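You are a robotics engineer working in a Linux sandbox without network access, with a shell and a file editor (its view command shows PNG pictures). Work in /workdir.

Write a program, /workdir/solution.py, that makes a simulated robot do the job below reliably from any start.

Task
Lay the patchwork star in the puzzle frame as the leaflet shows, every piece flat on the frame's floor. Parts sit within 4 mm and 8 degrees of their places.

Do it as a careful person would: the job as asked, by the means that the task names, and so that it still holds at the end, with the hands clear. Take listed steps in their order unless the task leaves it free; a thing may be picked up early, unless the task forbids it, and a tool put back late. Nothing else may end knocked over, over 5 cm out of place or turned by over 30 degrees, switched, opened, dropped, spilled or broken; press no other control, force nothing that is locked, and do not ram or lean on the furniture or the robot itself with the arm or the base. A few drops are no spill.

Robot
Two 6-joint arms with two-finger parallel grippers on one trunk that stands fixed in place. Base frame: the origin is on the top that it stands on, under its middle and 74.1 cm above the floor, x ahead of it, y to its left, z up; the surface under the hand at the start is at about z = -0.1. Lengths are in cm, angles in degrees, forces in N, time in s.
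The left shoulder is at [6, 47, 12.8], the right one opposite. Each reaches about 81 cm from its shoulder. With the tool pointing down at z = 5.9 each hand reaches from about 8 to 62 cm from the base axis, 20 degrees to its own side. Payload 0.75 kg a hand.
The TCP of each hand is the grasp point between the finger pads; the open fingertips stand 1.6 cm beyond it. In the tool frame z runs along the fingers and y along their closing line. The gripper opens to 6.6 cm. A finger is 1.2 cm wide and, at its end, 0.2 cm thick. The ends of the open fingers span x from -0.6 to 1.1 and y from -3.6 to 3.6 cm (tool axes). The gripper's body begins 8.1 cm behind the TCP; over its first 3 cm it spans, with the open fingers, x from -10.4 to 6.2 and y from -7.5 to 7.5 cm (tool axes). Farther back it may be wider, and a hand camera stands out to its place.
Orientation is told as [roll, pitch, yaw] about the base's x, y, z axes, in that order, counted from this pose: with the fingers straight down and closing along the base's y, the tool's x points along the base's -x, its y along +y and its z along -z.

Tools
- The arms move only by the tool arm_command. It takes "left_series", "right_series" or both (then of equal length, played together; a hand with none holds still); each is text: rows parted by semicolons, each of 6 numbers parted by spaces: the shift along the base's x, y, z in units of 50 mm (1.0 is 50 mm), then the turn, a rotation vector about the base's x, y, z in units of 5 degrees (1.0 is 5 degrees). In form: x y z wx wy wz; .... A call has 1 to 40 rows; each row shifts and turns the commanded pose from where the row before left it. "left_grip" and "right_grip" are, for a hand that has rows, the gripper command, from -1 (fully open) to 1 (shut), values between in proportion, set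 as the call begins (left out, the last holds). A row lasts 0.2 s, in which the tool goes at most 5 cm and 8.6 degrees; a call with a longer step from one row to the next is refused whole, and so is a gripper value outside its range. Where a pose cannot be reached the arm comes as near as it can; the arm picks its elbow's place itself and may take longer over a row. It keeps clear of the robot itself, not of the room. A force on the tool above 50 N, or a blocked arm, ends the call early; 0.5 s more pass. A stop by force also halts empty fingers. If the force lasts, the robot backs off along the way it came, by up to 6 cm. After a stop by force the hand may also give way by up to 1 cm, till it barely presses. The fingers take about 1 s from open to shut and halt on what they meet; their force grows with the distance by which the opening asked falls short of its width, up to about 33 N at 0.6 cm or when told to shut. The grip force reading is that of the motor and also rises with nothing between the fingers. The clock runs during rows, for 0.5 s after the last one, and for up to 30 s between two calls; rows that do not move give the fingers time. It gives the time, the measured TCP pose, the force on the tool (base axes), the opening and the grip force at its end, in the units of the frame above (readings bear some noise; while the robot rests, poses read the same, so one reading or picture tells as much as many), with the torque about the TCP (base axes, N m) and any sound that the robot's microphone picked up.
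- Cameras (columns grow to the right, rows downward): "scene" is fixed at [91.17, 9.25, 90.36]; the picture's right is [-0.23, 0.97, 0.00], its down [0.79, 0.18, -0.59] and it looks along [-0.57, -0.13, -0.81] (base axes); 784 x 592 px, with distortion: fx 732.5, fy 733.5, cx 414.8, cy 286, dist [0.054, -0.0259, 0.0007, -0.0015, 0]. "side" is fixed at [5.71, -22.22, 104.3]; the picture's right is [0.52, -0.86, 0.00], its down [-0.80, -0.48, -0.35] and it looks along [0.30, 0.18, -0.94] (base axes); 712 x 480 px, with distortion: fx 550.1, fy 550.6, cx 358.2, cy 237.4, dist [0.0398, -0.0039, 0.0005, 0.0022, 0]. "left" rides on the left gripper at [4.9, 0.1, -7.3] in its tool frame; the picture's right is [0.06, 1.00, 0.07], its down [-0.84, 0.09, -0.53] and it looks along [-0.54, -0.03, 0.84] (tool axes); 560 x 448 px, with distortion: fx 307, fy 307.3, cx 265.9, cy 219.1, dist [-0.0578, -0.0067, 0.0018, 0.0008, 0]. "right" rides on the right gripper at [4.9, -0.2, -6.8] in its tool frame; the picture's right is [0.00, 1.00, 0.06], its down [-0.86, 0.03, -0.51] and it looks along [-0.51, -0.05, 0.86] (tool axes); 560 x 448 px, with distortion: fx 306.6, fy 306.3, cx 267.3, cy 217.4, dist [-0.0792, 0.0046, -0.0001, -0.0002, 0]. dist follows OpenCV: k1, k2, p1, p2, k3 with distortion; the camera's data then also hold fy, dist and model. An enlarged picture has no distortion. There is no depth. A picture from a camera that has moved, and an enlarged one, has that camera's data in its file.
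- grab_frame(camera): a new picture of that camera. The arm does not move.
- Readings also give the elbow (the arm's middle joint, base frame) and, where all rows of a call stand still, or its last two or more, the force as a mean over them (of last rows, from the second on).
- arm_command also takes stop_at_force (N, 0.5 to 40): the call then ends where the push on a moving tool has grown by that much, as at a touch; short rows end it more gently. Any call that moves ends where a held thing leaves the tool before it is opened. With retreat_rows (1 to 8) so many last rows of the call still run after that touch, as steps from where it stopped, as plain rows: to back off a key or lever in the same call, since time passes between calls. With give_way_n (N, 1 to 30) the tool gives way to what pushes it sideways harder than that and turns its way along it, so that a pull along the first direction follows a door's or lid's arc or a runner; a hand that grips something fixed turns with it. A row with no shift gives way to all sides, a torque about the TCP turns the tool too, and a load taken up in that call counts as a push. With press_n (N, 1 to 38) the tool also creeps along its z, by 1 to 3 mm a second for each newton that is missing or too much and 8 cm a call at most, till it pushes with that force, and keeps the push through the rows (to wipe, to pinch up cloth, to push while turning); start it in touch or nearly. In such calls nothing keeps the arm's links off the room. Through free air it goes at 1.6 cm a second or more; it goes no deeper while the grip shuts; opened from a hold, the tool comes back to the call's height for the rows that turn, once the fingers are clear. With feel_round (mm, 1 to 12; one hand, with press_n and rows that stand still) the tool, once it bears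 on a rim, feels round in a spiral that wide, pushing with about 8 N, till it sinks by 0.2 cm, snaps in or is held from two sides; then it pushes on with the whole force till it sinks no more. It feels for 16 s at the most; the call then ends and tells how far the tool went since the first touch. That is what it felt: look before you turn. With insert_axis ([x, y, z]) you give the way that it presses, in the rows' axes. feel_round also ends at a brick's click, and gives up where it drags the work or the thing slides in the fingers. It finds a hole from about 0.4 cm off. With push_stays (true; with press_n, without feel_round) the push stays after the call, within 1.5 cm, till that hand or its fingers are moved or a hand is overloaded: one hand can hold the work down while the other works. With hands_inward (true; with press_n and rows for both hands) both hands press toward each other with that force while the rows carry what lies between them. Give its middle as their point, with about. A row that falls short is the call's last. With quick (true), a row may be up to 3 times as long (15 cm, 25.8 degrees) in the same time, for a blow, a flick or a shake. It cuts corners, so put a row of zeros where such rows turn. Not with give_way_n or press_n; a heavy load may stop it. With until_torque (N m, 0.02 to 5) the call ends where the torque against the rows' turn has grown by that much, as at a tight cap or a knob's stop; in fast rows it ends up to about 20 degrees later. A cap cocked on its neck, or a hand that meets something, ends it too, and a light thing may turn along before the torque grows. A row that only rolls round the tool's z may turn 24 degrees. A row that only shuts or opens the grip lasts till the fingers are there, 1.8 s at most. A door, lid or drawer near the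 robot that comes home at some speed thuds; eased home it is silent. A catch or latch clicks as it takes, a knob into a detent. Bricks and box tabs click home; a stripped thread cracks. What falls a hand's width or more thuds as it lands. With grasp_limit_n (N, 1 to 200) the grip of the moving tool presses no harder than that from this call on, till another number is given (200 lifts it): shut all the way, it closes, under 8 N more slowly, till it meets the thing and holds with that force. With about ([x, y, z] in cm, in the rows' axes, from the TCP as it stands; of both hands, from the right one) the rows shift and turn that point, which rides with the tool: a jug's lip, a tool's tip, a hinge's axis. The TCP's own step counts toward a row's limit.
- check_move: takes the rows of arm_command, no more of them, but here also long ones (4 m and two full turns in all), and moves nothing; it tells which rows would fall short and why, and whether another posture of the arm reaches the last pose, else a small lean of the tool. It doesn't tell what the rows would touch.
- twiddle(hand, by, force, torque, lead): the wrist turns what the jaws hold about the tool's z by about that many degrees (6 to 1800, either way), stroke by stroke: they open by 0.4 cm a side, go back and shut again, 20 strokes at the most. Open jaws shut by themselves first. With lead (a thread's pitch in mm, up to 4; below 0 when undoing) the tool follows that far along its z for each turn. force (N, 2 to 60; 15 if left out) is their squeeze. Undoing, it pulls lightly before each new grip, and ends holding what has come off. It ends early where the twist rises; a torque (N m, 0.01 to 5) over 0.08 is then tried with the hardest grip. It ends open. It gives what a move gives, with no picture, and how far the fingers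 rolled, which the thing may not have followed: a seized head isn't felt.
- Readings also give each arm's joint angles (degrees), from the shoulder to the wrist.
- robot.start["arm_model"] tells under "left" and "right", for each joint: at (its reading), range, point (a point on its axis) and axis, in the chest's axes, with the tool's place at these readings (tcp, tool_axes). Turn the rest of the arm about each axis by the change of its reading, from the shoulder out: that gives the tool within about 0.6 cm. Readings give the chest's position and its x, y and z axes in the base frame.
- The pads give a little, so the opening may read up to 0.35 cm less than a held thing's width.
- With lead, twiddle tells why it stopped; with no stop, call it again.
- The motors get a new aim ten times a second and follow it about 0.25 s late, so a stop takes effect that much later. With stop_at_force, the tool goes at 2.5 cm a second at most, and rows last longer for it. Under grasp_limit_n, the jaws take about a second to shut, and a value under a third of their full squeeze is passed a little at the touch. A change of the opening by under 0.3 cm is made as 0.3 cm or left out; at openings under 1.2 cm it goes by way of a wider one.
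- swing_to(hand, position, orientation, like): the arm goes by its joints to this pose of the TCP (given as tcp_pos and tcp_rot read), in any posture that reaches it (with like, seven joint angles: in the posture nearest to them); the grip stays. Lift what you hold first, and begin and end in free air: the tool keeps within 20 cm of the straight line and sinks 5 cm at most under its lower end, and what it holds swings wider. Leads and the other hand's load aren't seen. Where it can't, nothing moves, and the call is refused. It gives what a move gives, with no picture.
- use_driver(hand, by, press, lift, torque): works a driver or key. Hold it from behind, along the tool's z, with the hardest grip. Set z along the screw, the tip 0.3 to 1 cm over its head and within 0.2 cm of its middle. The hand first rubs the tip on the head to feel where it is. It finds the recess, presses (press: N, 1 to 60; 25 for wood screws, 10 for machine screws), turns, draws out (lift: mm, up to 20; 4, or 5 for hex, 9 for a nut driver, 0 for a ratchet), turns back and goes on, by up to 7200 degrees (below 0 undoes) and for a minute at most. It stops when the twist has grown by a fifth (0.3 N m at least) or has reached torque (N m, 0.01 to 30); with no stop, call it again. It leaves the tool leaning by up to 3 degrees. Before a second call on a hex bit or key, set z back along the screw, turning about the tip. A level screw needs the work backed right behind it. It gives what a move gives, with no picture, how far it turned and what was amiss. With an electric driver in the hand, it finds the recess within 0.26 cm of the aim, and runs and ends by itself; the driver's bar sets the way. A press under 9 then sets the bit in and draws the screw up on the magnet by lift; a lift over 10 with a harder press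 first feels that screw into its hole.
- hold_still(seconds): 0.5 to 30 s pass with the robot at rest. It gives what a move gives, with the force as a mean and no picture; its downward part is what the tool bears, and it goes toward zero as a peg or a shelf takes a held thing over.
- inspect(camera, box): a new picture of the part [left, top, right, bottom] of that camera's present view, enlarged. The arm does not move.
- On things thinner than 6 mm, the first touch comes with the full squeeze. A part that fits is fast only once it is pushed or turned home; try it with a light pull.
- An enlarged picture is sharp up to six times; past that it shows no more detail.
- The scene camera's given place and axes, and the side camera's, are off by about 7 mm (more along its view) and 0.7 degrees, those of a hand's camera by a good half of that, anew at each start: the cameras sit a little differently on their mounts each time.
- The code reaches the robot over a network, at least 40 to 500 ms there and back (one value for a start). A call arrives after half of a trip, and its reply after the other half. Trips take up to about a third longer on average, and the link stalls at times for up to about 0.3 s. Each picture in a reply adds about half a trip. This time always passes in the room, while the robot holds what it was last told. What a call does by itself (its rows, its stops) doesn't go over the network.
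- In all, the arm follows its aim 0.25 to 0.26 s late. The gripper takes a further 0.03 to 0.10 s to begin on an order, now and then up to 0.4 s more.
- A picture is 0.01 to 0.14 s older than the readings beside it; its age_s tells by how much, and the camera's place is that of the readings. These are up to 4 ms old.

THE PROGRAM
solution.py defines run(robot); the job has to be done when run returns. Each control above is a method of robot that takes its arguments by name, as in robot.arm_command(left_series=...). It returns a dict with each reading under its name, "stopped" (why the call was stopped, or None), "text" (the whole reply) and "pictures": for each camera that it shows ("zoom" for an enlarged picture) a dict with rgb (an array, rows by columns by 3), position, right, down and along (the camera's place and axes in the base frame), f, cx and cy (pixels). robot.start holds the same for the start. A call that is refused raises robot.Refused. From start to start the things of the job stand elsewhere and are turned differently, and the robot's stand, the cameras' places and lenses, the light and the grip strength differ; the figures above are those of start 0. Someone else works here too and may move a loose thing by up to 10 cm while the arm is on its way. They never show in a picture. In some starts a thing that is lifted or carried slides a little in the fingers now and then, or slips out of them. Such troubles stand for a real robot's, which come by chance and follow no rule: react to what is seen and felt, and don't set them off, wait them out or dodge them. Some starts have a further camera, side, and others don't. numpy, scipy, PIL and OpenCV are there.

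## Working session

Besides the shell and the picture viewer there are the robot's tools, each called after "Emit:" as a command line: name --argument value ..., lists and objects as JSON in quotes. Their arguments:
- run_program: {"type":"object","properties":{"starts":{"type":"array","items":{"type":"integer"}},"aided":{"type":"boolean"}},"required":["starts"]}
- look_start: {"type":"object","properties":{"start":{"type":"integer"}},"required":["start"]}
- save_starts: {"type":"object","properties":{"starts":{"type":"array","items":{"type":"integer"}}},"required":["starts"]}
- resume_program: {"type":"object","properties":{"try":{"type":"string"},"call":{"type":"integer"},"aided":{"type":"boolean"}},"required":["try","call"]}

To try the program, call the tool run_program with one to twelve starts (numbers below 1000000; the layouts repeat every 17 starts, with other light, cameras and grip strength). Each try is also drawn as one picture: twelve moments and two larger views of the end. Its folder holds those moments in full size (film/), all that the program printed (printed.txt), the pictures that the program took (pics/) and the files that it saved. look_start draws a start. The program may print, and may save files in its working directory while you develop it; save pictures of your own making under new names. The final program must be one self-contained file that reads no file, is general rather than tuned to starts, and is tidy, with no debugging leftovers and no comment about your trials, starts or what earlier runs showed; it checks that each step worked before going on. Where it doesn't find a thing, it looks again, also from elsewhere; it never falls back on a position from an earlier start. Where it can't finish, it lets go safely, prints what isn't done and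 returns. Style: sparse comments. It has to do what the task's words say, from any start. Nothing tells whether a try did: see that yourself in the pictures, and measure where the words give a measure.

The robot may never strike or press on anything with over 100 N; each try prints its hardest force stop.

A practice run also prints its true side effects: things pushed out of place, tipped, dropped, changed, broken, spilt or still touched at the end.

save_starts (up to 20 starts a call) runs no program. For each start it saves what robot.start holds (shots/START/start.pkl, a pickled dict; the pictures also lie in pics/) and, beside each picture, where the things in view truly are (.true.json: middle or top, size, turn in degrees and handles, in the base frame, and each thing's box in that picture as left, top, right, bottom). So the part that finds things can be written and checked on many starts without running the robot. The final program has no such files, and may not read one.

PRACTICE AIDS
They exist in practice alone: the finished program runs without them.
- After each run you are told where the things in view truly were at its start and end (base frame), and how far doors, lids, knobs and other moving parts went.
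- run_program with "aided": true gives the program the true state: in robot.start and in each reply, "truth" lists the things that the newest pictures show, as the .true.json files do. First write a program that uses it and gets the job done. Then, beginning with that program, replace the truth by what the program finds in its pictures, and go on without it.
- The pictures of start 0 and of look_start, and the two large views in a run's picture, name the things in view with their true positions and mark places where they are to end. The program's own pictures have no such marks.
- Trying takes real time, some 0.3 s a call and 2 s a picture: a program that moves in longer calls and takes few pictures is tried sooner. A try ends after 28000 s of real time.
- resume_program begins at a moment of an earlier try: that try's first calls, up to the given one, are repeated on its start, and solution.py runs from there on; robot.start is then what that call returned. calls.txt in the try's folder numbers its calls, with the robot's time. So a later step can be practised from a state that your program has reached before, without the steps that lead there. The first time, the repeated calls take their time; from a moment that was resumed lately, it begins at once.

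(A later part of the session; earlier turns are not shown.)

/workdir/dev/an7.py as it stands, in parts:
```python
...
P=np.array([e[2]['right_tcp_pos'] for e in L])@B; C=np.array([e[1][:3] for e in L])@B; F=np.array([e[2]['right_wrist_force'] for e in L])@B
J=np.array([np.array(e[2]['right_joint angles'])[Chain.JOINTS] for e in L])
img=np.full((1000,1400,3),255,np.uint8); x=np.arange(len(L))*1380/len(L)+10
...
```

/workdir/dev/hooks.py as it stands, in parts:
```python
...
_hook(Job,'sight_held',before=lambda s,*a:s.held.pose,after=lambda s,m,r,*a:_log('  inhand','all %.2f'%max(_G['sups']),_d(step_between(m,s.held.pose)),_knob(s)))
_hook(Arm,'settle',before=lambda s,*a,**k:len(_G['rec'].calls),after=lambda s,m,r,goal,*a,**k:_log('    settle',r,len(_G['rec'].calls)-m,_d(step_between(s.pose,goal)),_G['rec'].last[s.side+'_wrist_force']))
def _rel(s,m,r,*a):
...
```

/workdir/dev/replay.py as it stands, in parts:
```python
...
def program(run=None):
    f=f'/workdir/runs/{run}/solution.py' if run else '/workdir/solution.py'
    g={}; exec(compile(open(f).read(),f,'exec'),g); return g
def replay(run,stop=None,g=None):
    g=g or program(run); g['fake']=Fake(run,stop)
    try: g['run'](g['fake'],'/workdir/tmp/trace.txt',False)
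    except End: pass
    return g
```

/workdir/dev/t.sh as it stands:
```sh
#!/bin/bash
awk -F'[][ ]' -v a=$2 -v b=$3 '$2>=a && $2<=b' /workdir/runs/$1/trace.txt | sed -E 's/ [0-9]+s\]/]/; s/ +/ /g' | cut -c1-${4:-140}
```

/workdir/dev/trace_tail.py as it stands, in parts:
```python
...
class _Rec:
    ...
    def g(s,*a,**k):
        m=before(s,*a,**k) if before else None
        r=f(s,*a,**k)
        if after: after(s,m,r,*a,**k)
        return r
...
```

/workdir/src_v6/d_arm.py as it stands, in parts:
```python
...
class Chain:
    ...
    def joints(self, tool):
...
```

```bash
cd /workdir/dev && cat > lagv.py <<'EOF'
import sys
from replay import *
np.set_printoptions(precision=2,suppress=True,linewidth=200)
run=sys.argv[1]; a,b=map(int,sys.argv[2:4]); g=program(run); cmd=g['Arm']._command; fol=g['Arm'].follow
def f(s,ch,**k):
    j=s.chain.joints(s.read); fol(s,ch,**k); i=g['fake'].i
    if i>=a: print(i,k,'cmd',np.degrees(np.sum(ch,0)),'moved',np.degrees(s.chain.joints(s.read)-j),'lag',np.degrees(s.lag),'free',np.degrees(s.free_lag),'pre',s.preload,g['_G']['rec'].last[s.side+'_wrist_force'])
    if i==b: print(np.degrees(s.chain.joints(s.read)),g['_G']['rec'].last[s.side+'_joint angles'])
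g['Arm'].follow=f; replay(run,b,g)
EOF
python lagv.py 028_start57 283 293; python lagv.py 028_start57 313 323; grep -h "seat\|\] cell" ../runs/028_start5{3,4,5}/trace.txt | cut -c1-160;  ../dev/t.sh 028_start54 98 165 150 | grep -v "LOCATE"|tail -38
```

```text
284 {} cmd [-45.51 -55.73  60.56   0.    -4.78   5.62] moved [-45.82 -57.92  60.09   0.1   -3.89   4.83] lag [ 0.13  1.36  1.32 -0.13 -3.03  1.01] free [-0.21 -0.84  0.92 -0.03 -2.2   0.21] pre [ 0.03  0.05 -0.79] [2.0, 1.4, 0.3]
286 {} cmd [  8.21   7.64   6.38   0.08 -12.3    8.73] moved [ 3.7   3.67  3.45 -0.09 -5.67  4.15] lag [ 4.73  5.27  4.22  0.07 -9.64  5.68] free [ 0.13  1.36  1.32 -0.13 -3.03  1.01] pre [ 0.01  1.25 -2.46] [1.1, -0.3, 0.3]
287 {} cmd [ 4.53  4.7   3.56  0.17 -8.    4.59] moved [0. 0. 0. 0. 0. 0.] lag [  9.26   9.97   7.78   0.24 -17.65  10.26] free [ 4.73  5.27  4.22  0.07 -9.64  5.68] pre [ 0.07  1.23 -2.99] [1.2, -0.1, 0.6]
290 {} cmd [ 4.99  5.12  4.56  0.   -9.1   3.39] moved [ 2.76  0.34  4.21 -0.38 -4.38  2.24] lag [ 11.47  14.43   8.14   0.64 -22.35  11.23] free [  9.26   9.97   7.78   0.24 -17.65  10.26] pre [ 0.7   0.84 -1.32] [1.3, -0.9, 0.6]
291 {'slack': True} cmd [-2.21 -4.46 -0.36 -0.4   4.7  -0.97] moved [-1.47 -1.95 -0.92 -0.09  3.13 -0.83] lag [ 10.73  11.92   8.7    0.34 -20.77  11.1 ] free [  9.26   9.97   7.78   0.24 -17.65  10.26] pre [ 0.25  0.43 -0.93] [-1.3, 1.1, -2.0]
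292 {} cmd [ 1.76  6.18  3.18  1.18 -9.49  0.52] moved [-0.21  0.26  0.7  -0.15 -1.21 -0.3 ] lag [ 12.7   17.84  11.18   1.66 -29.06  11.92] free [  9.26   9.97   7.78   0.24 -17.65  10.26] pre [ 0.84  1.41 -3.56] [1.0, -1.0, 1.5]
293 {'slack': True} cmd [-3.44 -7.87 -3.4  -1.42 11.41 -1.66] moved [-2.06 -1.63 -4.73 -0.11  6.66 -1.59] lag [ 11.32  11.6   12.51   0.35 -24.3   11.86] free [  9.26   9.97   7.78   0.24 -17.65  10.26] pre [-0.43  0.42 -2.75] [-1.0, 0.6, -1.7]
[ 11.9  -36.36 147.08   4.07  71.02 -80.41] [11.9, -36.4, 0.0, 147.1, 4.1, 71.0, -80.5]
313 {} cmd [ -0.31  12.51   2.43  -1.18 -16.47   3.73] moved [  0.28   6.76   4.95  -1.7  -13.43   3.91] lag [  8.11  12.02  12.23   2.33 -27.72   7.37] free [  8.78   6.21  14.84   1.76 -24.69   7.66] pre [ 2.12  0.38 -0.93] [0.4, 0.6, 1.4]
314 {} cmd [-0.59  6.6  -1.87  0.52 -4.53 -0.17] moved [-0.03  5.31 -0.01  0.21 -5.21  0.73] lag [  7.56  13.31  10.38   2.64 -27.04   6.46] free [  8.11  12.02  12.23   2.33 -27.72   7.37] pre [0.84 0.08 0.29] [-1.0, -0.6, -0.1]
317 {} cmd [-0.17  1.89  0.    0.   -2.95 -0.83] moved [-0.09  0.96 -0.05 -0.16 -1.96 -1.02] lag [  7.36  14.02  10.55   3.06 -27.95   5.8 ] free [  7.56  13.31  10.38   2.64 -27.04   6.46] pre [ 0.1   0.05 -0.35] [0.3, 0.1, 1.2]
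318 {} cmd [-0.1   1.11  0.    0.   -0.98  0.15] moved [-0.14  0.55  0.46  0.08 -1.37  0.05] lag [  7.41  14.58  10.1    2.98 -27.57   5.9 ] free [  7.56  13.31  10.38   2.64 -27.04   6.46] pre [ 0.19  0.07 -0.38] [0.7, 0.3, 2.2]
319 {} cmd [-0.32  1.11 -1.    0.33  1.22 -0.3 ] moved [ 0.02  1.47 -0.22 -0.03  0.4   0.3 ] lag [  7.07  14.22   9.32   3.34 -26.75   5.3 ] free [  7.56  13.31  10.38   2.64 -27.04   6.46] pre [0.49 0.11 0.07] [-1.2, -0.9, 0.1]
320 {} cmd [ 0.   -1.14  0.    0.   -0.36 -0.13] moved [-0.01 -1.12 -0.36  0.24 -0.27 -0.2 ] lag [  7.07  14.2    9.69   3.1  -26.85   5.38] free [  7.56  13.31  10.38   2.64 -27.04   6.46] pre [ 0.29 -0.   -0.06] [0.3, -0.1, -1.6]
321 {} cmd [-0.25  0.65  0.    0.    0.34 -0.22] moved [-0.13  0.65 -0.03 -0.1   0.61 -0.18] lag [  6.96  14.21   9.72   3.21 -27.12   5.34] free [  7.56  13.31  10.38   2.64 -27.04   6.46] pre [ 0.37 -0.   -0.08] [-0.7, 0.4, 0.6]
322 {} cmd [-0.13  3.81  1.26  0.42 -4.23 -0.56] moved [-0.4   1.49  2.24 -0.4  -3.1  -0.1 ] lag [  7.22  16.53   8.74   4.02 -28.24   4.89] free [  7.56  13.31  10.38   2.64 -27.04   6.46] pre [ 0.98  0.43 -0.6 ] [0.7, 0.0, 1.4]
323 {'slack': True} cmd [ 0.34 -3.22  1.64 -1.38  1.2   1.57] moved [ 0.04 -2.54  0.55 -0.61  1.49  1.03] lag [  7.52  15.85   9.83   3.25 -28.53   5.43] free [  7.56  13.31  10.38   2.64 -27.04   6.46] pre [ 0.47  0.24 -0.73] [3.1, 0.6, -1.2]
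[ 12.47 -13.42 144.03   2.96  49.53 120.67] [12.4, -13.4, 0.0, 144.0, 3.1, 49.5, 120.6]
[19 43s]   frame l  True sup 1.00 n275 sides 8 all 1.00 n275 [-1.4  3.2  7.9 -0.2 -0.4  0.1] cell 4.792 (32.89 -2.20 2.15 y5 t0.0)
[21 47s]   frame l  True sup 1.00 n226 sides 8 all 1.00 n226 [ 0.1  1.2  1.1 -0.1  0.2 -0. ] cell 4.829 (32.79 -2.13 2.14 y5 t0.0)
[23 51s]   frame l  True sup 1.00 n283 sides 8 all 1.00 n283 [-1.6 -0.4 -0.4  0.2 -0.2 -0. ] cell 4.826 (32.84 -2.13 2.01 y5 t0.0)
[41 92s]   frame r  True sup 1.00 n257 sides 8 all 1.00 n257 [-2.2  4.1  1.4  2.3  0.1  0.3] cell 4.824 (32.93 -2.02 2.06 y5 t0.0)
[43 98s]   frame r  True sup 1.00 n265 sides 8 all 1.00 n265 [-0.4  0.2 -0.  -0.1 -0.3  0. ] cell 4.824 (32.95 -2.03 2.05 y5 t0.0)
[45 102s]   frame r  True sup 1.00 n242 sides 8 all 1.00 n242 [ 0.7 -0.2  0.2  0.1  0.1 -0. ] cell 4.830 (32.88 -2.08 2.01 y5 t0.0)
[47 107s]   frame r  True sup 1.00 n271 sides 8 all 1.00 n271 [-0.1 -0.5  0.2 -0.   0.  -0. ] cell 4.831 (32.90 -2.06 1.97 y5 t0.0)
[51 134s]   frame r  True sup 1.00 n220 sides 6 all 1.00 n220 [ 0.3  0.6 -0.2 -0.1  0.1  0. ] cell 4.829 (32.94 -2.04 2.02 y5 t0.0)
[53 142s]   frame r  True sup 1.00 n223 sides 7 all 1.00 n223 [ 0.3 -0.8  0.3  0.2  0.2  0.1] cell 4.830 (32.95 -2.01 2.00 y5 t0.0)
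[57 160s]   frame l  True sup 1.00 n282 sides 8 all 1.00 n282 [ 0.6 -0.   0.2  0.1  0.2  0.1] cell 4.829 (32.97 -2.02 2.01 y5 t0.0)
[59 168s]   frame l  True sup 1.00 n218 sides 6 all 1.00 n218 [-0.1  0.5 -0.3  0.  -0.2 -0.1] cell 4.828 (32.96 -2.04 1.99 y5 t0.0)
[59 168s] left seat [-0.16 -0.12  0.22] [0.   0.03 0.01] [ 0.09 -0.03  0.22  0.6  -0.23  0.39]
[59 168s] right seat [ 0.    0.56 -0.12] [0.   0.05 0.18] [ 0.01 -0.1  -0.09  1.34 -1.17 -0.05]
[59 168s] cell 4.828262151583777 None  first red pieces 17
[74 200s]   frame l  True sup 1.00 n102 sides 4 all 1.00 n102 [-0.3 -0.1  1.   0.  -0.1  0.2] cell 4.833 (32.94 -2.00 1.97 y5 t0.0)
[77 204s]   frame l  True sup 1.00 n52 sides 3 all 1.00 n52 [-0.3  0.  -0.2 -0.   0.   0. ] cell 4.833 (32.95 -1.99 1.95 y5 t0.0)
[94 227s]   frame l  True sup 1.00 n169 sides 6 all 1.00 n224 [-0.3 -1.5  0.2  0.1  0.1 -0.2] cell 4.833 (32.94 -1.88 1.93 y5 t0.0)
[96 229s]   frame l  True sup 0.99 n173 sides 6 all 1.00 n225 [ 0.1 -0.1  0.2  0.  -0.   0. ] cell 4.833 (32.93 -1.86 1.92 y5 t0.0)
[118 261s]   frame l  True sup 1.00 n164 sides 6 all 1.00 n219 [-0.8 -3.   0.1  0.   0.  -0.2] cell 4.834 (32.98 -1.59 1.92 y5 t0.0)
[133 299s]   frame l  True sup 1.00 n80 sides 4 all 1.00 n80 [ 0.4  0.4 -0.7 -0.1 -0.   0. ] cell 4.834 (32.97 -1.59 1.92 y5 t0.0)
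[136 303s]   frame l  True sup 1.00 n83 sides 3 all 1.00 n83 [-0.4 -0.4 -0.6 -0.1  0.  -0. ] cell 4.831 (32.99 -1.60 1.97 y5 t0.0)
[152 327s]   frame l  True sup 1.00 n182 sides 7 all 1.00 n246 [ 0.2 -2.6  0.   0.1  0.   0.4] cell 4.833 (32.94 -1.44 1.94 y5 t0.0)
[168 364s]   frame r  True sup 1.00 n131 sides 5 all 1.00 n160 [-0.4 -0.7  0.2 -0.2  0.1  0. ] cell 4.834 (33.03 -1.44 1.88 y5 t0.0)
[172 369s]   frame r  True sup 0.98 n118 sides 4 all 0.99 n152 [-0.2 -0.1  0.4  0.   0.   0. ] cell 4.836 (33.04 -1.45 1.86 y5 t0.0)
[190 394s]   frame r  True sup 1.00 n219 sides 6 all 1.00 n315 [ 0.  -0.1  0.9 -0.3 -0.2 -0.1] cell 4.836 (33.04 -1.43 1.84 y5 t0.0)
[205 431s]   frame l  True sup 1.00 n78 sides 5 all 1.00 n115 [ 0.3 -0.1 -0.  -0.   0.1 -0. ] cell 4.834 (33.01 -1.40 1.84 y5 t0.0)
[209 436s]   frame l  True sup 1.00 n61 sides 2 all 1.00 n79 [ 0.2 -0.1  0.2  0.   0.   0. ] cell 4.834 (33.00 -1.40 1.85 y5 t0.0)
[235 470s]   frame l  True sup 1.00 n129 sides 6 all 0.96 n219 [ 0.   0.  -0.3  0.1  0.   0.1] cell 4.834 (33.00 -1.39 1.85 y5 t0.0)
[252 509s]   frame r  True sup 0.96 n70 sides 4 all 0.98 n195 [ 0.8  0.9 -1.5  0.1  0.2 -0.2] cell 4.834 (32.97 -1.43 1.86 y5 t0.0)
[255 513s]   frame r  True sup 1.00 n41 sides 3 all 1.00 n151 [ 0.1  0.2  0.4 -0.  -0.   0. ] cell 4.836 (32.98 -1.45 1.85 y5 t0.0)
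[271 535s]   frame r  True sup 1.00 n128 sides 5 all 1.00 n299 [ 0.4  0.6 -0.2  0.1  0.1  0. ] cell 4.836 (32.95 -1.51 1.84 y5 t0.0)
[288 575s]   frame r  True sup 1.00 n81 sides 3 all 0.99 n154 [-0.   0.1  0.5  0.2 -0.1  0.1] cell 4.837 (32.99 -1.52 1.85 y5 t0.0)
[291 579s]   frame r  True sup 1.00 n49 sides 3 all 1.00 n97 [-0.3  0.1  0.1 -0.   0.   0. ] cell 4.837 (33.01 -1.51 1.84 y5 t0.0)
[301 590s]   frame r  True sup 1.00 n49 sides 2 all 1.00 n94 [ 0.4  0.3  0.1 -0.   0.1 -0.1] cell 4.837 (33.01 -1.52 1.86 y5 t0.0)
[314 609s]   frame r  True sup 0.93 n151 sides 5 all 0.97 n345 [ 0.7  1.5 -0.4  0.1 -0.1 -0.5] cell 4.837 (32.97 -1.61 1.85 y5 t0.0)
[319 633s]   frame l  True sup 1.00 n176 sides 5 all 1.00 n369 [ 0.7  1.2  0.2  0.1 -0.  -0. ] cell 4.837 (32.91 -1.62 1.85 y5 t0.0)
[342 668s]   frame l  True sup 1.00 n143 sides 5 all 0.99 n332 [-0.2 -0.3 -0.1  0.1  0.   0. ] cell 4.837 (32.94 -1.60 1.85 y5 t0.0)
[360 712s]   frame r  True sup 1.00 n24 sides 3 all 1.00 n65 [ 0.1 -0.2 -0.4 -0.1 -0.1  0.1] cell 4.836 (32.92 -1.61 1.85 y5 t0.0)
[362 714s]   frame r  True sup 1.00 n40 sides 1 all 1.00 n76 [-0.2  0.2 -0.   0.  -0.  -0. ] cell 4.836 (32.92 -1.62 1.85 y5 t0.0)
[379 738s]   frame r  True sup 1.00 n95 sides 3 all 1.00 n234 [-0.4  0.8 -0.  -0.2 -0.  -0.1] cell 4.836 (32.95 -1.69 1.84 y5 t0.0)
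[394 770s]   frame r  True sup 0.97 n34 sides 2 all 0.99 n156 [ 0.2 -0.4 -0.  -0.  -0.1 -0.2] cell 4.837 (32.94 -1.70 1.84 y5 t0.0)
[396 772s]   frame r  True sup 1.00 n36 sides 2 all 1.00 n143 [ 0.   0.1 -0.1  0.1 -0.  -0. ] cell 4.837 (32.94 -1.71 1.84 y5 t0.0)
[403 780s]   frame r  True sup 1.00 n35 sides 2 all 1.00 n116 [ 0.1 -0.4  0.1  0.  -0.   0. ] cell 4.837 (32.93 -1.70 1.84 y5 t0.0)
[413 796s]   frame r  True sup 0.99 n112 sides 3 all 1.00 n345 [-0.2 -0.3  0.5  0.2  0.1  0.3] cell 4.837 (32.93 -1.67 1.84 y5 t0.0)
[431 838s]   frame l  True sup 1.00 n58 sides 4 all 1.00 n316 [ 0.3 -0.1  0.5 -0.1  0.1 -0. ] cell 4.837 (32.90 -1.67 1.85 y5 t0.0)
[435 842s]   frame l  True sup 0.97 n37 sides 2 all 1.00 n224 [ 0.4  0.2  0.3  0.  -0.1  0. ] cell 4.838 (32.89 -1.68 1.85 y5 t0.0)
[454 869s]   frame l  True sup 1.00 n129 sides 5 all 1.00 n468 [ 0.4 -2.4 -0.3 -0.1 -0.   0.2] cell 4.839 (32.83 -1.51 1.84 y5 t0.0)
[474 913s]   frame l  True sup 1.00 n108 sides 4 all 0.99 n393 [-0.2 -0.3 -0.   0.1 -0.3 -0.1] cell 4.838 (32.79 -1.49 1.85 y5 t0.0)
[478 918s]   frame l  True sup 1.00 n77 sides 4 all 0.99 n356 [ 0.1 -0.1  0.1 -0.2 -0.   0. ] cell 4.838 (32.78 -1.48 1.85 y5 t0.0)
[496 944s]   frame l  True sup 1.00 n173 sides 4 all 0.99 n557 [-0.4 -0.2  0.2  0.2 -0.   0.1] cell 4.838 (32.81 -1.46 1.85 y5 t0.0)
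[500 964s]   frame r  True sup 1.00 n116 sides 4 all 1.00 n344 [ 0.8 -0.7 -0.8 -0.1  0.   0.2] cell 4.837 (32.79 -1.42 1.86 y5 t0.0)
[504 984s]   frame l  True sup 1.00 n173 sides 4 all 1.00 n574 [ 0.2 -0.3 -0.   0.  -0.  -0. ] cell 4.837 (32.78 -1.41 1.87 y5 t0.0)
[530 1021s]   frame l  True sup 1.00 n173 sides 4 all 0.99 n557 [-0.2  0.  -0.   0.  -0.   0. ] cell 4.837 (32.80 -1.41 1.87 y5 t0.0)
[534 1041s]   frame r  True sup 1.00 n112 sides 4 all 1.00 n341 [ 0.2 -0.1  0.  -0.   0.  -0. ] cell 4.837 (32.79 -1.40 1.87 y5 t0.0)
[551 1078s]   frame r  True sup 1.00 n50 sides 3 all 1.00 n306 [ 0.   0.3  0.2 -0.1 -0.1  0.1] cell 4.837 (32.78 -1.40 1.87 y5 t0.0)
[554 1082s]   frame r  True sup 1.00 n33 sides 2 all 1.00 n269 [-0.5  0.2 -0.1 -0.1 -0.1 -0. ] cell 4.837 (32.79 -1.41 1.87 y5 t0.0)
[569 1103s]   frame r  True sup 1.00 n155 sides 4 all 1.00 n586 [ 0.3  0.2  0.4 -0.  -0.  -0.1] cell 4.836 (32.77 -1.43 1.87 y5 t0.0)
[588 1148s]   frame l  True sup 1.00 n74 sides 3 all 0.99 n307 [ 0.  -0.3 -0.4  0.1  0.1  0.1] cell 4.836 (32.78 -1.41 1.87 y5 t0.0)
[591 1152s]   frame l  True sup 1.00 n69 sides 3 all 0.98 n263 [ 0.1  0.6  0.1 -0.1  0.1 -0.1] cell 4.836 (32.77 -1.42 1.86 y5 t0.0)
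[604 1171s]   frame l  True sup 1.00 n117 sides 4 all 0.99 n489 [-0.2 -0.6 -0.1 -0.   0.   0.2] cell 4.836 (32.79 -1.39 1.86 y5 t0.0)
[608 1193s]   frame r  True sup 1.00 n202 sides 5 all 0.98 n663 [ 0.6 -0.1 -0.   0.1  0.1 -0. ] cell 4.836 (32.77 -1.41 1.86 y5 t0.0)
[631 1228s]   frame r  True sup 1.00 n157 sides 5 all 0.99 n602 [-0.   0.  -0.2 -0.   0.1 -0. ] cell 4.836 (32.77 -1.40 1.86 y5 t0.0)
[648 1270s]   frame l  True sup 1.00 n61 sides 4 all 1.00 n399 [ 0.5  0.3  0.4  0.  -0.2 -0.1] cell 4.836 (32.75 -1.42 1.86 y5 t0.0)
[651 1273s]   frame l  True sup 1.00 n45 sides 3 all 1.00 n384 [ 0.1 -0.1 -0.2  0.1 -0.  -0.1] cell 4.836 (32.74 -1.42 1.87 y5 t0.0)
[668 1297s]   frame l  True sup 1.00 n136 sides 4 all 0.98 n612 [-0.1 -0.4  0.2 -0.1  0.1 -0.1] cell 4.835 (32.74 -1.39 1.87 y5 t0.0)
[684 1335s]   frame r  True sup 1.00 n51 sides 3 all 0.98 n267 [ 0.7 -0.4 -0.3  0.2  0.3  0.2] cell 4.835 (32.71 -1.38 1.87 y5 t0.0)
[687 1339s]   frame r  True sup 1.00 n40 sides 3 all 1.00 n262 [-0.5  0.6  0.2  0.  -0.2 -0.1] cell 4.835 (32.72 -1.39 1.88 y5 t0.0)
[701 1361s]   frame r  True sup 1.00 n74 sides 3 all 0.98 n403 [ 0.2 -0.1  0.1  0.  -0.1 -0.1] cell 4.835 (32.70 -1.39 1.88 y5 t0.0)
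[703 1364s]   frame r  True sup 1.00 n82 sides 3 all 0.98 n386 [ 0.  -0.1 -0.1 -0.   0.  -0. ] cell 4.835 (32.70 -1.39 1.88 y5 t0.0)
[719 1406s]   frame l  True sup 0.93 n55 sides 3 all 0.99 n393 [-0.1 -0.  -0.1  0.1  0.2  0.1] cell 4.835 (32.70 -1.39 1.87 y5 t0.0)
[722 1409s]   frame l  True sup 0.97 n40 sides 3 all 1.00 n355 [ 0.3  0.3 -0.2  0.   0.   0.1] cell 4.835 (32.69 -1.39 1.87 y5 t0.0)
[740 1434s]   frame l  True sup 0.99 n104 sides 3 all 0.99 n501 [-0.3 -1.1 -0.1 -0.1 -0.1  0.2] cell 4.835 (32.70 -1.32 1.87 y5 t0.0)
[757 1476s]   frame l  True sup 1.00 n102 sides 3 all 1.00 n478 [ 0.2  0.8  0.4 -0.2 -0.   0. ] cell 4.836 (32.72 -1.36 1.88 y5 t0.0)
[759 1478s]   frame l  True sup 0.99 n89 sides 2 all 0.99 n453 [ 0.4  0.1  0.  -0.   0.1  0. ] cell 4.836 (32.71 -1.37 1.88 y5 t0.0)
[776 1502s]   frame l  True sup 0.97 n175 sides 4 all 0.98 n736 [-0.1  0.1 -0.5 -0.  -0.1 -0. ] cell 4.836 (32.72 -1.38 1.89 y5 t0.0)
[793 1540s]   frame r  True sup 0.96 n53 sides 3 all 0.99 n200 [ 0.3 -0.1 -0.  -0.2 -0.1  0.1] cell 4.836 (32.70 -1.37 1.89 y5 t0.0)
[796 1544s]   frame r  True sup 1.00 n30 sides 2 all 0.98 n178 [-0.   0.  -0.1  0.   0.  -0. ] cell 4.836 (32.71 -1.37 1.89 y5 t0.0)
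[804 1553s]   frame r  True sup 1.00 n14 sides 2 all 0.98 n250 [-0.1  0.2  0.1  0.  -0.   0. ] cell 4.836 (32.71 -1.38 1.89 y5 t0.0)
[809 1563s]   frame r  True sup 1.00 n106 sides 3 all 0.98 n739 [ 0.2 -0.4  0.3 -0.  -0.  -0.1] cell 4.836 (32.69 -1.36 1.90 y5 t0.0)
[811 1566s]   frame r  True sup 1.00 n117 sides 3 all 1.00 n605 [ 0.1 -0.3 -0.1  0.1  0.   0. ] cell 4.836 (32.68 -1.35 1.89 y5 t0.0)
[813 1571s]   frame r  True sup 1.00 n83 sides 3 all 0.99 n539 [ 0.1  0.1  0.  -0.1 -0.  -0. ] cell 4.836 (32.68 -1.34 1.90 y5 t0.0)
[815 1578s]   frame r  True sup 1.00 n75 sides 2 all 0.96 n520 [ 0.4 -0.   0.5  0.2  0.2 -0.1] cell 4.836 (32.66 -1.35 1.89 y5 t0.0)
[818 1592s]   frame r  True sup 1.00 n118 sides 3 all 0.99 n652 [ 0.4 -0.  -0.7 -0.1 -0.1  0.1] cell 4.836 (32.65 -1.34 1.90 y5 t0.0)
[820 1598s]   frame r  True sup 1.00 n154 sides 4 all 0.96 n758 [-0.1  0.4  0.7 -0.1  0.1  0.1] cell 4.836 (32.64 -1.36 1.91 y5 t0.0)
[19 50s]   frame l  True sup 0.99 n267 sides 8 all 0.99 n267 [ 4.3 -0.2 -1.7  0.2 -0.1  0.2] cell 4.183 (27.60 1.95 1.65 y32 t0.0)
< truncated lines 104-156 >
....1] cell 4.192 (26.62 0.96 1.19 y29 t0.0)
[276 783s]   frame l  True sup 1.00 n14 sides 2 all 1.00 n14 [-0.1  0.3  0.1  0.   0.  -0. ] cell 4.191 (26.62 0.96 1.19 y29 t0.0)
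[278 789s]   frame l  True sup 1.00 n30 sides 3 all 1.00 n30 [-1.1 -0.3 -0.2  0.   0.1 -0.1] cell 4.192 (26.63 0.96 1.18 y29 t0.0)
[280 795s]   frame l  True sup 0.92 n110 sides 4 all 0.89 n126 [ 0.6 -0.  -0.  -0.1  0.   0.1] cell 4.192 (26.63 0.97 1.18 y29 t0.0)
[282 802s]   frame l  True sup 1.00 n68 sides 5 all 1.00 n68 [-0.   0.  -0.1  0.  -0.1  0. ] cell 4.192 (26.63 0.97 1.19 y29 t0.0)
[300 844s]   frame l  True sup 0.97 n244 sides 8 all 0.97 n276 [-0.   0.2 -0.3  0.1 -0.1 -0.1] cell 4.193 (26.63 0.96 1.18 y29 t0.0)
[302 853s]   frame l  True sup 0.83 n132 sides 8 all 0.84 n160 [-0.3 -0.3  0.6 -0.1  0.2 -0. ] cell 4.194 (26.63 0.97 1.18 y29 t0.0)
[316 894s]   frame l  True sup 0.78 n99 sides 5 all 0.80 n127 [-0.1 -0.2  0.2  0.  -0.   0. ] cell 4.195 (26.63 0.97 1.18 y29 t0.0)
[19 42s]   frame l  True sup 1.00 n226 sides 8 all 1.00 n226 [ 1.3 -0.9 -1.9  0.2 -0.3  0.2] cell 4.385 (36.97 1.19 2.10 y3 t0.0)
[21 46s]   frame l  True sup 1.00 n203 sides 8 all 1.00 n203 [ 0.3  0.1  1.  -0.1 -0.  -0. ] cell 4.394 (37.03 1.05 1.94 y3 t0.0)
[23 50s]   frame l  True sup 0.97 n241 sides 8 all 0.97 n241 [-1.8  0.7 -1.7  0.1 -0.2  0. ] cell 4.389 (37.06 0.91 1.89 y4 t0.0)
[40 86s]   frame r  True sup 1.00 n266 sides 8 all 1.00 n266 [ 9.  11.3  4.6  1.8  0.6 -3.8] cell 4.394 (36.65 0.56 1.75 y3 t0.0)
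[42 92s]   frame r  True sup 1.00 n278 sides 8 all 1.00 n278 [-0.7  1.1 -1.  -0.1  0.3 -0. ] cell 4.388 (36.64 0.58 1.78 y3 t0.0)
[44 96s]   frame r  True sup 1.00 n222 sides 8 all 1.00 n222 [-0.1 -0.   0.2 -0.   0.   0.1] cell 4.394 (36.65 0.56 1.76 y3 t0.0)
[46 99s]   frame r  True sup 1.00 n266 sides 8 all 1.00 n266 [-0.4 -0.7  0.6  0.1 -0.2 -0.1] cell 4.399 (36.66 0.57 1.74 y3 t0.0)
[50 124s]   frame r  True sup 0.99 n246 sides 7 all 0.99 n246 [ 0.3  0.1 -0.8  0.1  0.1  0. ] cell 4.393 (36.63 0.55 1.75 y4 t0.0)
[52 132s]   frame r  True sup 1.00 n288 sides 8 all 1.00 n288 [ 0.2  0.6  0.4 -0.1  0.3  0. ] cell 4.394 (36.59 0.52 1.74 y3 t0.0)
[55 150s]   frame l  True sup 1.00 n224 sides 8 all 1.00 n224 [ 0.6  0.  -0.4  0.2 -0.   0.1] cell 4.389 (36.63 0.47 1.75 y3 t0.0)
[57 158s]   frame l  True sup 1.00 n197 sides 6 all 1.00 n197 [ 0.1 -0.3  0.3 -0.  -0.1 -0.1] cell 4.390 (36.64 0.48 1.75 y3 t0.0)
[57 158s] left seat [-0.9  -0.16  0.46] [0.   0.08 0.16] [-0.56  0.35 -0.16  4.52 -1.41 -0.77]
[57 158s] right seat [ 0.02 -0.14 -0.98] [0.   0.02 0.13] [-0.28  0.11 -0.28  1.52 -1.25  3.56]
[57 158s] cell 4.389563905298891 None  first red pieces 17
[68 181s]   frame l  True sup 1.00 n236 sides 8 all 1.00 n236 [-0.4 -0.8  0.1 -0.1  0.1 -0.1] cell 4.390 (36.66 0.49 1.71 y3 t0.0)
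[83 219s]   frame l  True sup 1.00 n70 sides 3 all 1.00 n70 [ 1.3  0.4 -0.  -0.  -0.2  0. ] cell 4.388 (36.62 0.43 1.75 y3 t0.0)
[86 223s]   frame l  True sup 1.00 n34 sides 3 all 1.00 n34 [-0.4  0.1  0.9 -0.  -0.2 -0. ] cell 4.392 (36.63 0.45 1.74 y3 t0.0)
[103 246s]   frame l  True sup 1.00 n131 sides 6 all 1.00 n182 [-1.  -0.6 -0.5  0.1 -0.2  0. ] cell 4.392 (36.66 0.51 1.75 y3 t0.0)
[119 285s]   frame r  True sup 0.98 n173 sides 7 all 0.98 n208 [ 0.1  0.4  0.6  0.1 -0.3 -0.2] cell 4.394 (36.61 0.44 1.77 y3 t0.0)
[123 289s]   frame r  True sup 0.96 n168 sides 6 all 0.97 n195 [ 0.2 -0.   0.2  0.1 -0.1  0. ] cell 4.395 (36.60 0.44 1.79 y3 t0.0)
[139 312s]   frame r  True sup 1.00 n259 sides 8 all 1.00 n351 [-0.5  0.4  0.3 -0.3 -0.1  0.1] cell 4.397 (36.69 0.43 1.78 y3 t0.0)
[157 354s]   frame l  True sup 0.98 n55 sides 3 all 0.98 n55 [ 1.4  1.5  0.4  0.1 -0.  -0.1] cell 4.400 (36.61 0.43 1.76 y4 t0.0)
[160 358s]   frame l  True sup 1.00 n54 sides 3 all 1.00 n54 [ 0.9 -0.1  0.6  0.1  0.   0. ] cell 4.403 (36.59 0.45 1.75 y4 t0.0)
[177 382s]   frame l  True sup 1.00 n153 sides 6 all 0.95 n209 [ 1.3 -3.  -1.  -0.  -0.1  0.3] cell 4.406 (36.44 0.63 1.74 y3 t0.0)
[195 414s]   frame l  True sup 0.98 n48 sides 3 all 0.98 n48 [ 0.  -0.6 -1.6 -0.   0.1  0. ] cell 4.395 (36.35 0.72 1.76 y3 t0.0)
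[197 416s]   frame l  True sup 1.00 n53 sides 3 all 1.00 n53 [ 0.2 -0.2 -0.5  0.   0.  -0. ] cell 4.391 (36.32 0.75 1.77 y3 t0.0)
[212 436s]   frame l  True sup 1.00 n148 sides 6 all 1.00 n211 [-0.3 -0.5 -0.1  0.1  0.1  0.1] cell 4.389 (36.32 0.81 1.78 y3 t0.0)
[227 474s]   frame r  True sup 1.00 n127 sides 5 all 1.00 n236 [ 1.4  0.3 -0.3 -0.1  0.4 -0.4] cell 4.391 (36.26 0.76 1.79 y3 t0.0)
[230 478s]   frame r  True sup 0.88 n107 sides 5 all 0.94 n218 [ 0.8  0.1 -0.1  0.   0.1 -0. ] cell 4.391 (36.23 0.76 1.81 y3 t0.0)
[235 483s]   frame r  True sup 0.83 n60 sides 5 all 0.94 n155 [-0.2 -0.1  0.  -0.   0.  -0. ] cell 4.391 (36.23 0.76 1.80 y3 t0.0)
[246 498s]   frame r  True sup 0.99 n138 sides 5 all 1.00 n293 [ 0.8 -0.1 -0.   0.   0.1  0. ] cell 4.390 (36.16 0.76 1.79 y3 t0.0)
[248 500s]   frame r  True sup 1.00 n142 sides 5 all 1.00 n289 [-0.2  0.2 -0.   0.1 -0.  -0.1] cell 4.390 (36.16 0.75 1.79 y3 t0.0)
[270 534s]   frame r  True sup 1.00 n214 sides 7 all 1.00 n395 [ 1.   2.  -0.3 -0.1 -0.1  0.1] cell 4.392 (36.15 0.65 1.82 y4 t0.0)
[285 566s]   frame r  True sup 0.99 n101 sides 5 all 0.99 n190 [ 2.   0.4  0.4 -0.  -0.1 -0. ] cell 4.393 (36.16 0.59 1.82 y4 t0.0)
[288 570s]   frame r  True sup 1.00 n66 sides 4 all 1.00 n138 [-0.3 -0.  -0.3 -0.   0.   0. ] cell 4.392 (36.16 0.60 1.82 y4 t0.0)
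[293 575s]   frame r  True sup 0.94 n71 sides 4 all 0.96 n142 [ 0.3  0.2  0.4 -0.1  0.  -0. ] cell 4.393 (36.17 0.59 1.82 y4 t0.0)
[305 594s]   frame r  True sup 1.00 n160 sides 5 all 1.00 n364 [-0.   0.2  0.2  0.  -0.   0.2] cell 4.392 (36.15 0.55 1.82 y4 t0.0)
[310 617s]   frame l  True sup 0.99 n149 sides 5 all 0.99 n300 [ 0.9  1.8  0.2  0.2  0.1 -0.1] cell 4.390 (36.05 0.51 1.82 y4 t0.0)
[332 649s]   frame l  True sup 0.99 n124 sides 5 all 1.00 n276 [-0.1 -0.8  0.   0.   0.   0.1] cell 4.390 (36.07 0.55 1.81 y4 t0.0)
[350 691s]   frame r  True sup 0.78 n134 sides 4 all 0.88 n243 [ 1.2  0.1  0.1  0.6 -0.1  0.1] cell 4.388 (36.01 0.56 1.83 y3 t0.0)
[353 694s]   frame r  True sup 1.00 n93 sides 4 all 1.00 n203 [-0.5 -0.4 -0.4  0.2 -0.2 -0. ] cell 4.388 (36.04 0.58 1.83 y4 t0.0)
[367 714s]   frame r  True sup 0.94 n170 sides 5 all 0.98 n437 [-0.4 -0.7  0.   0.1 -0.1 -0.1] cell 4.389 (36.07 0.63 1.84 y4 t0.0)
[372 734s]   frame l  True sup 1.00 n115 sides 4 all 1.00 n262 [ 1.9  0.4  1.3  0.1 -0.  -0.2] cell 4.389 (35.97 0.60 1.84 y4 t0.0)
[388 759s]   frame l  True sup 1.00 n107 sides 3 all 1.00 n257 [-0.  -1.2 -0.1  0.   0.   0.3] cell 4.389 (35.94 0.67 1.84 y4 t0.0)
[405 803s]   frame r  True sup 1.00 n63 sides 4 all 0.99 n199 [ 0.3 -1.1 -0.3 -0.   0.2  0. ] cell 4.390 (35.86 0.68 1.85 y3 t0.0)
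[407 805s]   frame r  True sup 1.00 n41 sides 2 all 0.99 n181 [-0.   0.1 -0.  -0.1  0.   0.1] cell 4.390 (35.86 0.67 1.85 y3 t0.0)
[419 817s]   frame r  True sup 1.00 n37 sides 2 all 1.00 n164 [ 0.   0.   0.  -0.1 -0.   0. ] cell 4.390 (35.86 0.67 1.85 y3 t0.0)
[427 830s]   frame r  True sup 1.00 n114 sides 3 all 0.93 n361 [-0.5 -1.5  0.1 -0.1  0.   0.1] cell 4.391 (35.88 0.80 1.85 y3 t0.0)
[444 868s]   frame l  True sup 1.00 n37 sides 2 all 0.97 n177 [-0.1 -0.  -0.  -0.1  0.1  0.2] cell 4.391 (35.85 0.77 1.84 y3 t0.0)
[448 873s]   frame l  True sup 1.00 n31 sides 2 all 0.97 n171 [ 0.8  0.3 -0.2 -0.   0.1  0. ] cell 4.391 (35.82 0.76 1.85 y3 t0.0)
[470 903s]   frame l  True sup 1.00 n102 sides 3 all 1.00 n415 [ 0.3 -1.6 -0.  -0.  -0.  -0. ] cell 4.391 (35.78 0.85 1.84 y3 t0.0)
[472 907s]   frame l  True sup 1.00 n87 sides 3 all 1.00 n281 [-0.1 -0.7  1.1 -0.1 -0.  -0.1] cell 4.390 (35.76 0.86 1.83 y3 t0.0)
[488 950s]   frame r  True sup 0.91 n64 sides 3 all 0.95 n328 [-0.  -0.2  0.6  0.  -0.3 -0.2] cell 4.390 (35.77 0.86 1.82 y3 t0.0)
[491 954s]   frame r  True sup 1.00 n56 sides 3 all 1.00 n304 [-0.1  0.1 -0.2 -0.1 -0.1  0. ] cell 4.390 (35.77 0.86 1.81 y3 t0.0)
[510 979s]   frame r  True sup 1.00 n185 sides 5 all 0.99 n560 [ 0.1  0.   0.2 -0.2  0.   0. ] cell 4.390 (35.78 0.88 1.81 y3 t0.0)
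[524 1008s]   frame r  True sup 1.00 n47 sides 2 all 0.98 n348 [-0.1 -0.2 -0.1  0.   0.1  0. ] cell 4.390 (35.78 0.89 1.80 y3 t0.0)
[527 1011s]   frame r  True sup 0.75 n40 sides 2 all 0.94 n345 [-0.2  0.1  0.2 -0.  -0.  -0. ] cell 4.391 (35.79 0.88 1.79 y3 t0.0)
[546 1036s]   frame r  True sup 1.00 n176 sides 4 all 0.99 n568 [ 1.1  1.6 -0.1  0.2  0.1 -0.3] cell 4.391 (35.70 0.78 1.78 y4 t0.0)
[562 1074s]   frame l  True sup 1.00 n33 sides 2 all 1.00 n173 [ 0.   0.9 -0.4  0.   0.   0.2] cell 4.391 (35.70 0.74 1.78 y3 t0.0)
[565 1077s]   frame l  True sup 1.00 n30 sides 2 all 1.00 n172 [-0.1  0.2 -0.1 -0.  -0.1  0. ] cell 4.391 (35.71 0.73 1.78 y3 t0.0)
[581 1099s]   frame l  True sup 1.00 n103 sides 4 all 0.98 n452 [ 0.1 -0.1  0.3  0.  -0.1 -0.1] cell 4.390 (35.68 0.74 1.79 y3 t0.0)
[599 1145s]   frame l  True sup 1.00 n34 sides 2 all 0.97 n217 [ 0.1  0.5 -0.3  0.  -0.  -0.1] cell 4.390 (35.67 0.71 1.79 y3 t0.0)
[602 1148s]   frame l  True sup 1.00 n27 sides 2 all 0.99 n226 [ 0.2 -0.4 -0.   0.1 -0.1  0. ] cell 4.390 (35.66 0.72 1.79 y3 t0.0)
[621 1173s]   frame l  True sup 1.00 n103 sides 3 all 0.99 n538 [-0.1 -2.   0.4 -0.1 -0.  -0.5] cell 4.389 (35.67 0.85 1.80 y4 t0.0)
[638 1215s]   frame l  True sup 1.00 n40 sides 3 all 0.99 n257 [ 0.5  0.2 -1.3  0.   0.   0. ] cell 4.389 (35.65 0.85 1.81 y4 t0.0)
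[641 1219s]   frame l  True sup 1.00 n26 sides 2 all 0.98 n227 [ 0.1  0.3 -0.2  0.   0.   0. ] cell 4.389 (35.64 0.84 1.81 y4 t0.0)
[656 1240s]   frame l  True sup 1.00 n83 sides 3 all 0.97 n420 [-0.1 -1.6  0.3 -0.  -0.   0.2] cell 4.389 (35.62 0.94 1.80 y4 t0.0)
[661 1261s]   frame r  True sup 1.00 n172 sides 4 all 0.98 n630 [ 0.2 -0.3  0.5 -0.1  0.1  0.1] cell 4.389 (35.61 0.95 1.79 y4 t0.0)
[681 1291s]   frame r  True sup 1.00 n177 sides 4 all 0.99 n617 [ 1.1  1.1 -0.3  0.  -0.  -0.3] cell 4.389 (35.50 0.87 1.79 y4 t0.0)
[698 1330s]   frame l  True sup 0.98 n48 sides 3 all 0.97 n242 [ 0.2  0.7 -0.2 -0.1  0.2  0. ] cell 4.389 (35.48 0.86 1.79 y4 t0.0)
[701 1334s]   frame l  True sup 1.00 n28 sides 2 all 0.99 n196 [ 0.1 -0.  -0.  -0.   0.   0.1] cell 4.388 (35.48 0.86 1.79 y4 t0.0)
[722 1362s]   frame l  True sup 1.00 n85 sides 3 all 0.95 n403 [-0.3  1.6 -0.1  0.2 -0.  -0.4] cell 4.388 (35.48 0.76 1.80 y4 t0.0)
[738 1397s]   frame l  True sup 0.96 n24 sides 1 all 0.97 n378 [-0.2  0.4  1.1 -0.2  0.1 -0. ] cell 4.389 (35.50 0.72 1.80 y4 t0.0)
[741 1400s]   frame l  True sup 1.00 n20 sides 1 all 0.95 n331 [ 0.2  0.2 -0.2 -0.1  0.1  0. ] cell 4.389 (35.49 0.71 1.81 y4 t0.0)
[762 1428s]   frame l  True sup 1.00 n154 sides 4 all 0.97 n677 [-1.  -0.4 -0.   0.1 -0.1 -0.3] cell 4.389 (35.56 0.72 1.81 y5 t0.0)
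[781 1467s]   frame r  True sup 1.00 n74 sides 3 all 0.96 n359 [ 0.5  1.2 -0.9  0.1 -0.1  0.3] cell 4.388 (35.52 0.67 1.80 y4 t0.0)
[784 1471s]   frame r  True sup 1.00 n45 sides 3 all 0.97 n363 [ 0.1 -0.  -0.  -0.1  0.  -0. ] cell 4.388 (35.52 0.67 1.80 y4 t0.0)
[791 1478s]   frame r  True sup 1.00 n25 sides 3 all 0.98 n361 [-0.1 -0.1  0.1 -0.  -0.  -0. ] cell 4.388 (35.52 0.67 1.80 y4 t0.0)
[796 1487s]   frame r  True sup 1.00 n114 sides 3 all 0.98 n783 [ 0.1  0.5  0.5 -0.   0.2 -0.1] cell 4.387 (35.50 0.61 1.80 y5 t0.0)
[798 1491s]   frame r  True sup 1.00 n131 sides 4 all 0.99 n688 [ 0.3 -0.  -0.4  0.  -0.   0.1] cell 4.387 (35.48 0.60 1.79 y4 t0.0)
[800 1494s]   frame r  True sup 1.00 n129 sides 3 all 0.99 n675 [-0.3 -0.4  0.1  0.1 -0.  -0. ] cell 4.387 (35.49 0.61 1.80 y4 t0.0)
[802 1502s]   frame r  True sup 1.00 n169 sides 4 all 0.97 n757 [ 0.5  0.1  0.4 -0.  -0.1 -0.1] cell 4.388 (35.48 0.61 1.79 y4 t0.0)
[805 1516s]   frame r  True sup 0.99 n123 sides 4 all 0.98 n744 [ 0.2  0.2 -0.3 -0.1  0.2  0. ] cell 4.388 (35.46 0.61 1.79 y4 t0.0)
[807 1523s]   frame r  True sup 0.99 n142 sides 4 all 0.98 n788 [-0.5 -0.  -0.1  0.1 -0.2  0.1] cell 4.388 (35.46 0.61 1.79 y4 t0.0)
[809 1531s]   frame r  True sup 1.00 n112 sides 3 all 0.99 n742 [ 0.3 -0.5  0.2  0.1  0.  -0.1] cell 4.388 (35.45 0.61 1.79 y4 t0.0)
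[98] settle True 2 [-0.6 0.2 -4.7 -0. 0.3 0. ] [0.0, 0.6, 4.6]
[98] TROUBLE the fingers did not get round the knob
[98] RECOVER 2 None
[101] settle True 0 [ 1.8 -2.1 1.4 -0.3 -0.1 0. ] [0.0, 0.9, -2.3]
[104] frame l True sup 0.98 n249 sides 8 all 0.98 n249 [ 1. 0.1 -0.5 0.1 -0.2 -0.1] cell 4.189 (26.75 1.16 1.20 y29 t0.0)
[106] frame l False sup 0.00 n0 sides 0 all 0.00 n0
[108] frame l True sup 1.00 n61 sides 4 all 1.00 n61 [-0.6 -0.2 0.6 -0.1 0.1 -0. ] cell 4.190 (26.77 1.16 1.19 y29 t0.0)
[110] frame l True sup 0.92 n150 sides 8 all 0.92 n150 [ 0.4 -0.1 0.3 -0.2 0. 0.1] cell 4.191 (26.77 1.15 1.18 y29 t0.0)
[112] frame l True sup 1.00 n39 sides 2 all 1.00 n39 [ 0. -0. -0. -0. 0. -0.] cell 4.191 (26.76 1.15 1.19 y29 t0.0)
[114] frame l True sup 1.00 n18 sides 3 all 1.00 n18 [ 0.3 -0.1 -0.2 0. -0. 0. ] cell 4.191 (26.76 1.14 1.21 y29 t0.0)
[116] frame l True sup 0.88 n153 sides 8 all 0.88 n153 [-0. 0.3 -0. -0. 0.1 0. ] cell 4.192 (26.76 1.13 1.22 y29 t0.0)
[118] frame l False sup 0.00 n0 sides 0 all 0.00 n0
[120] frame l False sup 0.00 n0 sides 0 all 0.00 n0
[123] TAKE green right (37.29 -36.63 0.52 y62 t0.0) -> (24.27 -7.40 1.46 y29 t0.0) slot 2 cost 0.35 yaw 0 lean 0 
[127] piece sup 1.00 n59 sides 4 all 1.00 n59 [ 0.2 -0.1 0. -0. -0. 0. ]
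[128] settle True 1 [-0.8 -0.8 -1.9 -0.1 -0.3 -0.1] [0.3, -0.5, 1.7]
[131] settle True 3 [-0.1 0.5 0.3 0.1 -0.2 0.1] [-0.6, -1.0, 0.5]
[133] piece sup 1.00 n50 sides 3 all 1.00 n50 [ 0.9 -0.5 0.1 0. -0.1 -0.2]
[133] held 1.08 knob [ 0.4 -0.2 -0.4] axis [-0.1 0.1]
[137] inhand all 1.00 [ 0.1 -0. 0. 0. 0. -0. ] knob [ 0.4 -0.3 -0.4] axis [-0.1 0.1]
[137] frame r True sup 1.00 n178 sides 8 all 1.00 n178 [ 0. -0. 0.2 -0.2 0.1 -0.2] cell 4.192 (26.74 1.12 1.20 y29 t0.0)
[138] settle True 1 [ 1.2 -0.7 0. 0.9 -0.1 0.1] [-0.5, -1.5, -0.1]
[140] inhand all 1.00 [ 0. -0. 0. 0. -0. -0.] knob [ 0.5 -0.3 -0.4] axis [-0.1 0.1]
[140] frame r True sup 0.99 n149 sides 5 all 0.99 n149 [ 0. 0.5 0.8 0. 0.3 -0. ] cell 4.195 (26.75 1.10 1.16 y29 t0.0)
[140] gap 106.0
[144] settle True 4 [-0.1 -0. 1.2 0.4 -0.4 -0.3] [2.2, 2.0, -0.6]
[146] settle True 1 [ 0.2 0.1 -0.4 0.9 -0.6 0.3] [-0.2, 0.4, 1.7]
[149] settle True 3 [ 0.4 0.1 1. 0.7 -0.5 0.1] [0.9, 1.5, 0.5]
[149] settle True 0 [ 0.4 0.1 0.3 0.7 -0.5 0.1] [0.9, 1.5, 0.5]
[151] settle True 0 [-0. 1.3 4. 0.5 -0.1 -0.1] [0.3, 0.5, -1.5]
[154] frame r True sup 1.00 n248 sides 8 all 1.00 n292 [ 1.5 1. -0.4 0. -0.2 0. ] cell 4.195 (26.69 0.98 1.16 y29 t0.0)
[154] LAID green moved [ 0.3 0.4 -0.8 0.7 -0.5 0.1] off [0.7 0.03 0.01 0.05] from aim 1.3 clear 1.2 open 16 known 17 frame 
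[157] TAKE green left (36.17 24.34 0.39 y68 t0.1) -> (29.19 9.52 1.41 y29 t0.0) slot 0 cost 0.60 yaw 130 lean 0 
[161] piece sup 0.98 n65 sides 4 all 0.98 n65 [-0.4 -0.1 -0.2 0. 0. -0.1]
[162] settle True 1 [-0.3 0.2 -0.4 -0.3 -0.4 0. ] [-1.1, 0.5, 0.3]
[163] settle True 1 [ 0.2 0.1 -4.8 -0.1 -0.4 -0. ] [-1.8, 1.6, 13.2]
[163] TROUBLE the fingers did not get round the knob
[163] RECOVER 1 None
```

```bash
cd /workdir/dev && cat > x_.py <<'EOF'
import pickle,glob,re,collections
s,c=pickle.load(open('../runs/028_start57/rec.pkl','rb'))
for i in (284,286,287,290,292): r=c[i-1][2]; print(i,r['stopped'],[l for l in r['text'].split('\n') if not re.match(r'(left_|right_(w|f|o|g)|chest|t:)',l)],r['left_tcp_pos'])
C=collections.Counter()
for d in sorted(glob.glob('../runs/02[5-8]*')):
    s,c=pickle.load(open(d+'/rec.pkl','rb'))
    for i,x in enumerate(c):
        if x[0]=='arm_command' and isinstance(x[2],dict):
            for l in x[2]['text'].split('\n'):
                if not re.match(r'(left_|right_|chest|t:)',l): C[re.sub(r'[-\d.]+','#',l)[:150]]+=1
for k,v in C.most_common(12): print(v,k)
EOF
python x_.py; grep -h "s\] \(left seat\|right seat\|cell\)" ../runs/028_start54/trace.txt | cut -c1-160
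```

```text
284 None ['right_tcp_pos: [20.93, -42.9, 11.61]', 'right_tcp_rot: [0.0, -4.8, 91.9]', 'right_joint angles: [9.3, -37.4, 0.0, 144.4, 4.9, 72.5, -84.1]', 'right_elbow: [-7.31, -49.19, 40.31]', "right joints allow a turn about the tool's z of: [260.0, -90.0]"] [30.87, 46.33, 25.4]
286 None ['right_tcp_pos: [20.63, -42.07, 8.89]', 'right_tcp_rot: [1.8, -4.2, 90.9]', 'right_joint angles: [12.9, -33.7, 0.0, 147.8, 4.8, 66.9, -80.1]', 'right_elbow: [-5.41, -49.59, 41.1]', "right hand out of reach, approached as far as the arm can: row 4 (row 4: the arm would meet the robot's body; short by 1.4 cm and 1.0 degrees)", "right joints allow a turn about the tool's z of: [250.0, -90.0]"] [30.87, 46.33, 25.4]
287 None ['right_tcp_pos: [20.63, -42.07, 8.89]', 'right_tcp_rot: [1.8, -4.2, 90.9]', 'right_joint angles: [12.9, -33.7, 0.0, 147.8, 4.8, 66.9, -80.1]', 'right_elbow: [-5.41, -49.59, 41.1]', "right hand out of reach, approached as far as the arm can: row 2 (row 2: the arm would meet the robot's body; short by 0.6 cm and 0.0 degrees)", "right joints allow a turn about the tool's z of: [250.0, -90.0]"] [30.86, 46.33, 25.4]
290 None ['right_tcp_pos: [19.49, -41.8, 6.74]', 'right_tcp_rot: [2.3, -3.5, 91.1]', 'right_joint angles: [15.7, -33.1, 0.0, 152.0, 4.4, 62.5, -77.6]', 'right_elbow: [-4.99, -50.1, 41.21]', "right joints allow a turn about the tool's z of: [0.0, -30.0]"] [30.86, 46.33, 25.4]
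292 None ['right_tcp_pos: [19.29, -42.34, 7.27]', 'right_tcp_rot: [2.2, -3.4, 90.8]', 'right_joint angles: [14.0, -34.8, 0.0, 151.8, 4.1, 64.4, -78.8]', 'right_elbow: [-5.9, -49.92, 40.8]', "right joints allow a turn about the tool's z of: [0.0, -90.0]"] [30.86, 46.33, 25.4]
15624 right joints allow a turn about the tool's z of: [#, #]
11569 left joints allow a turn about the tool's z of: [#, #]
4 right hand out of reach, approached as far as the arm can: row # (row #: the arm would meet the robot's body; short by # cm and # degrees)
2 stopped in row # (right hand): the held thing left the tool; the commanded pose is now the measured one
1 stopped in row # (left hand): the held thing left the tool; the commanded pose is now the measured one
[58 188s] left seat [ 0.4   0.38 -0.86] [0.   0.03 0.09] [-0.73 -0.04  0.15  2.11 -1.66  1.61]
[58 188s] right seat [-0.2  -0.14  0.4 ] [0.   0.03 0.11] [-0.55  0.05  0.23 -0.16  1.07 -1.21]
[58 188s] cell 4.179718529316451 None  first blue pieces 17
```

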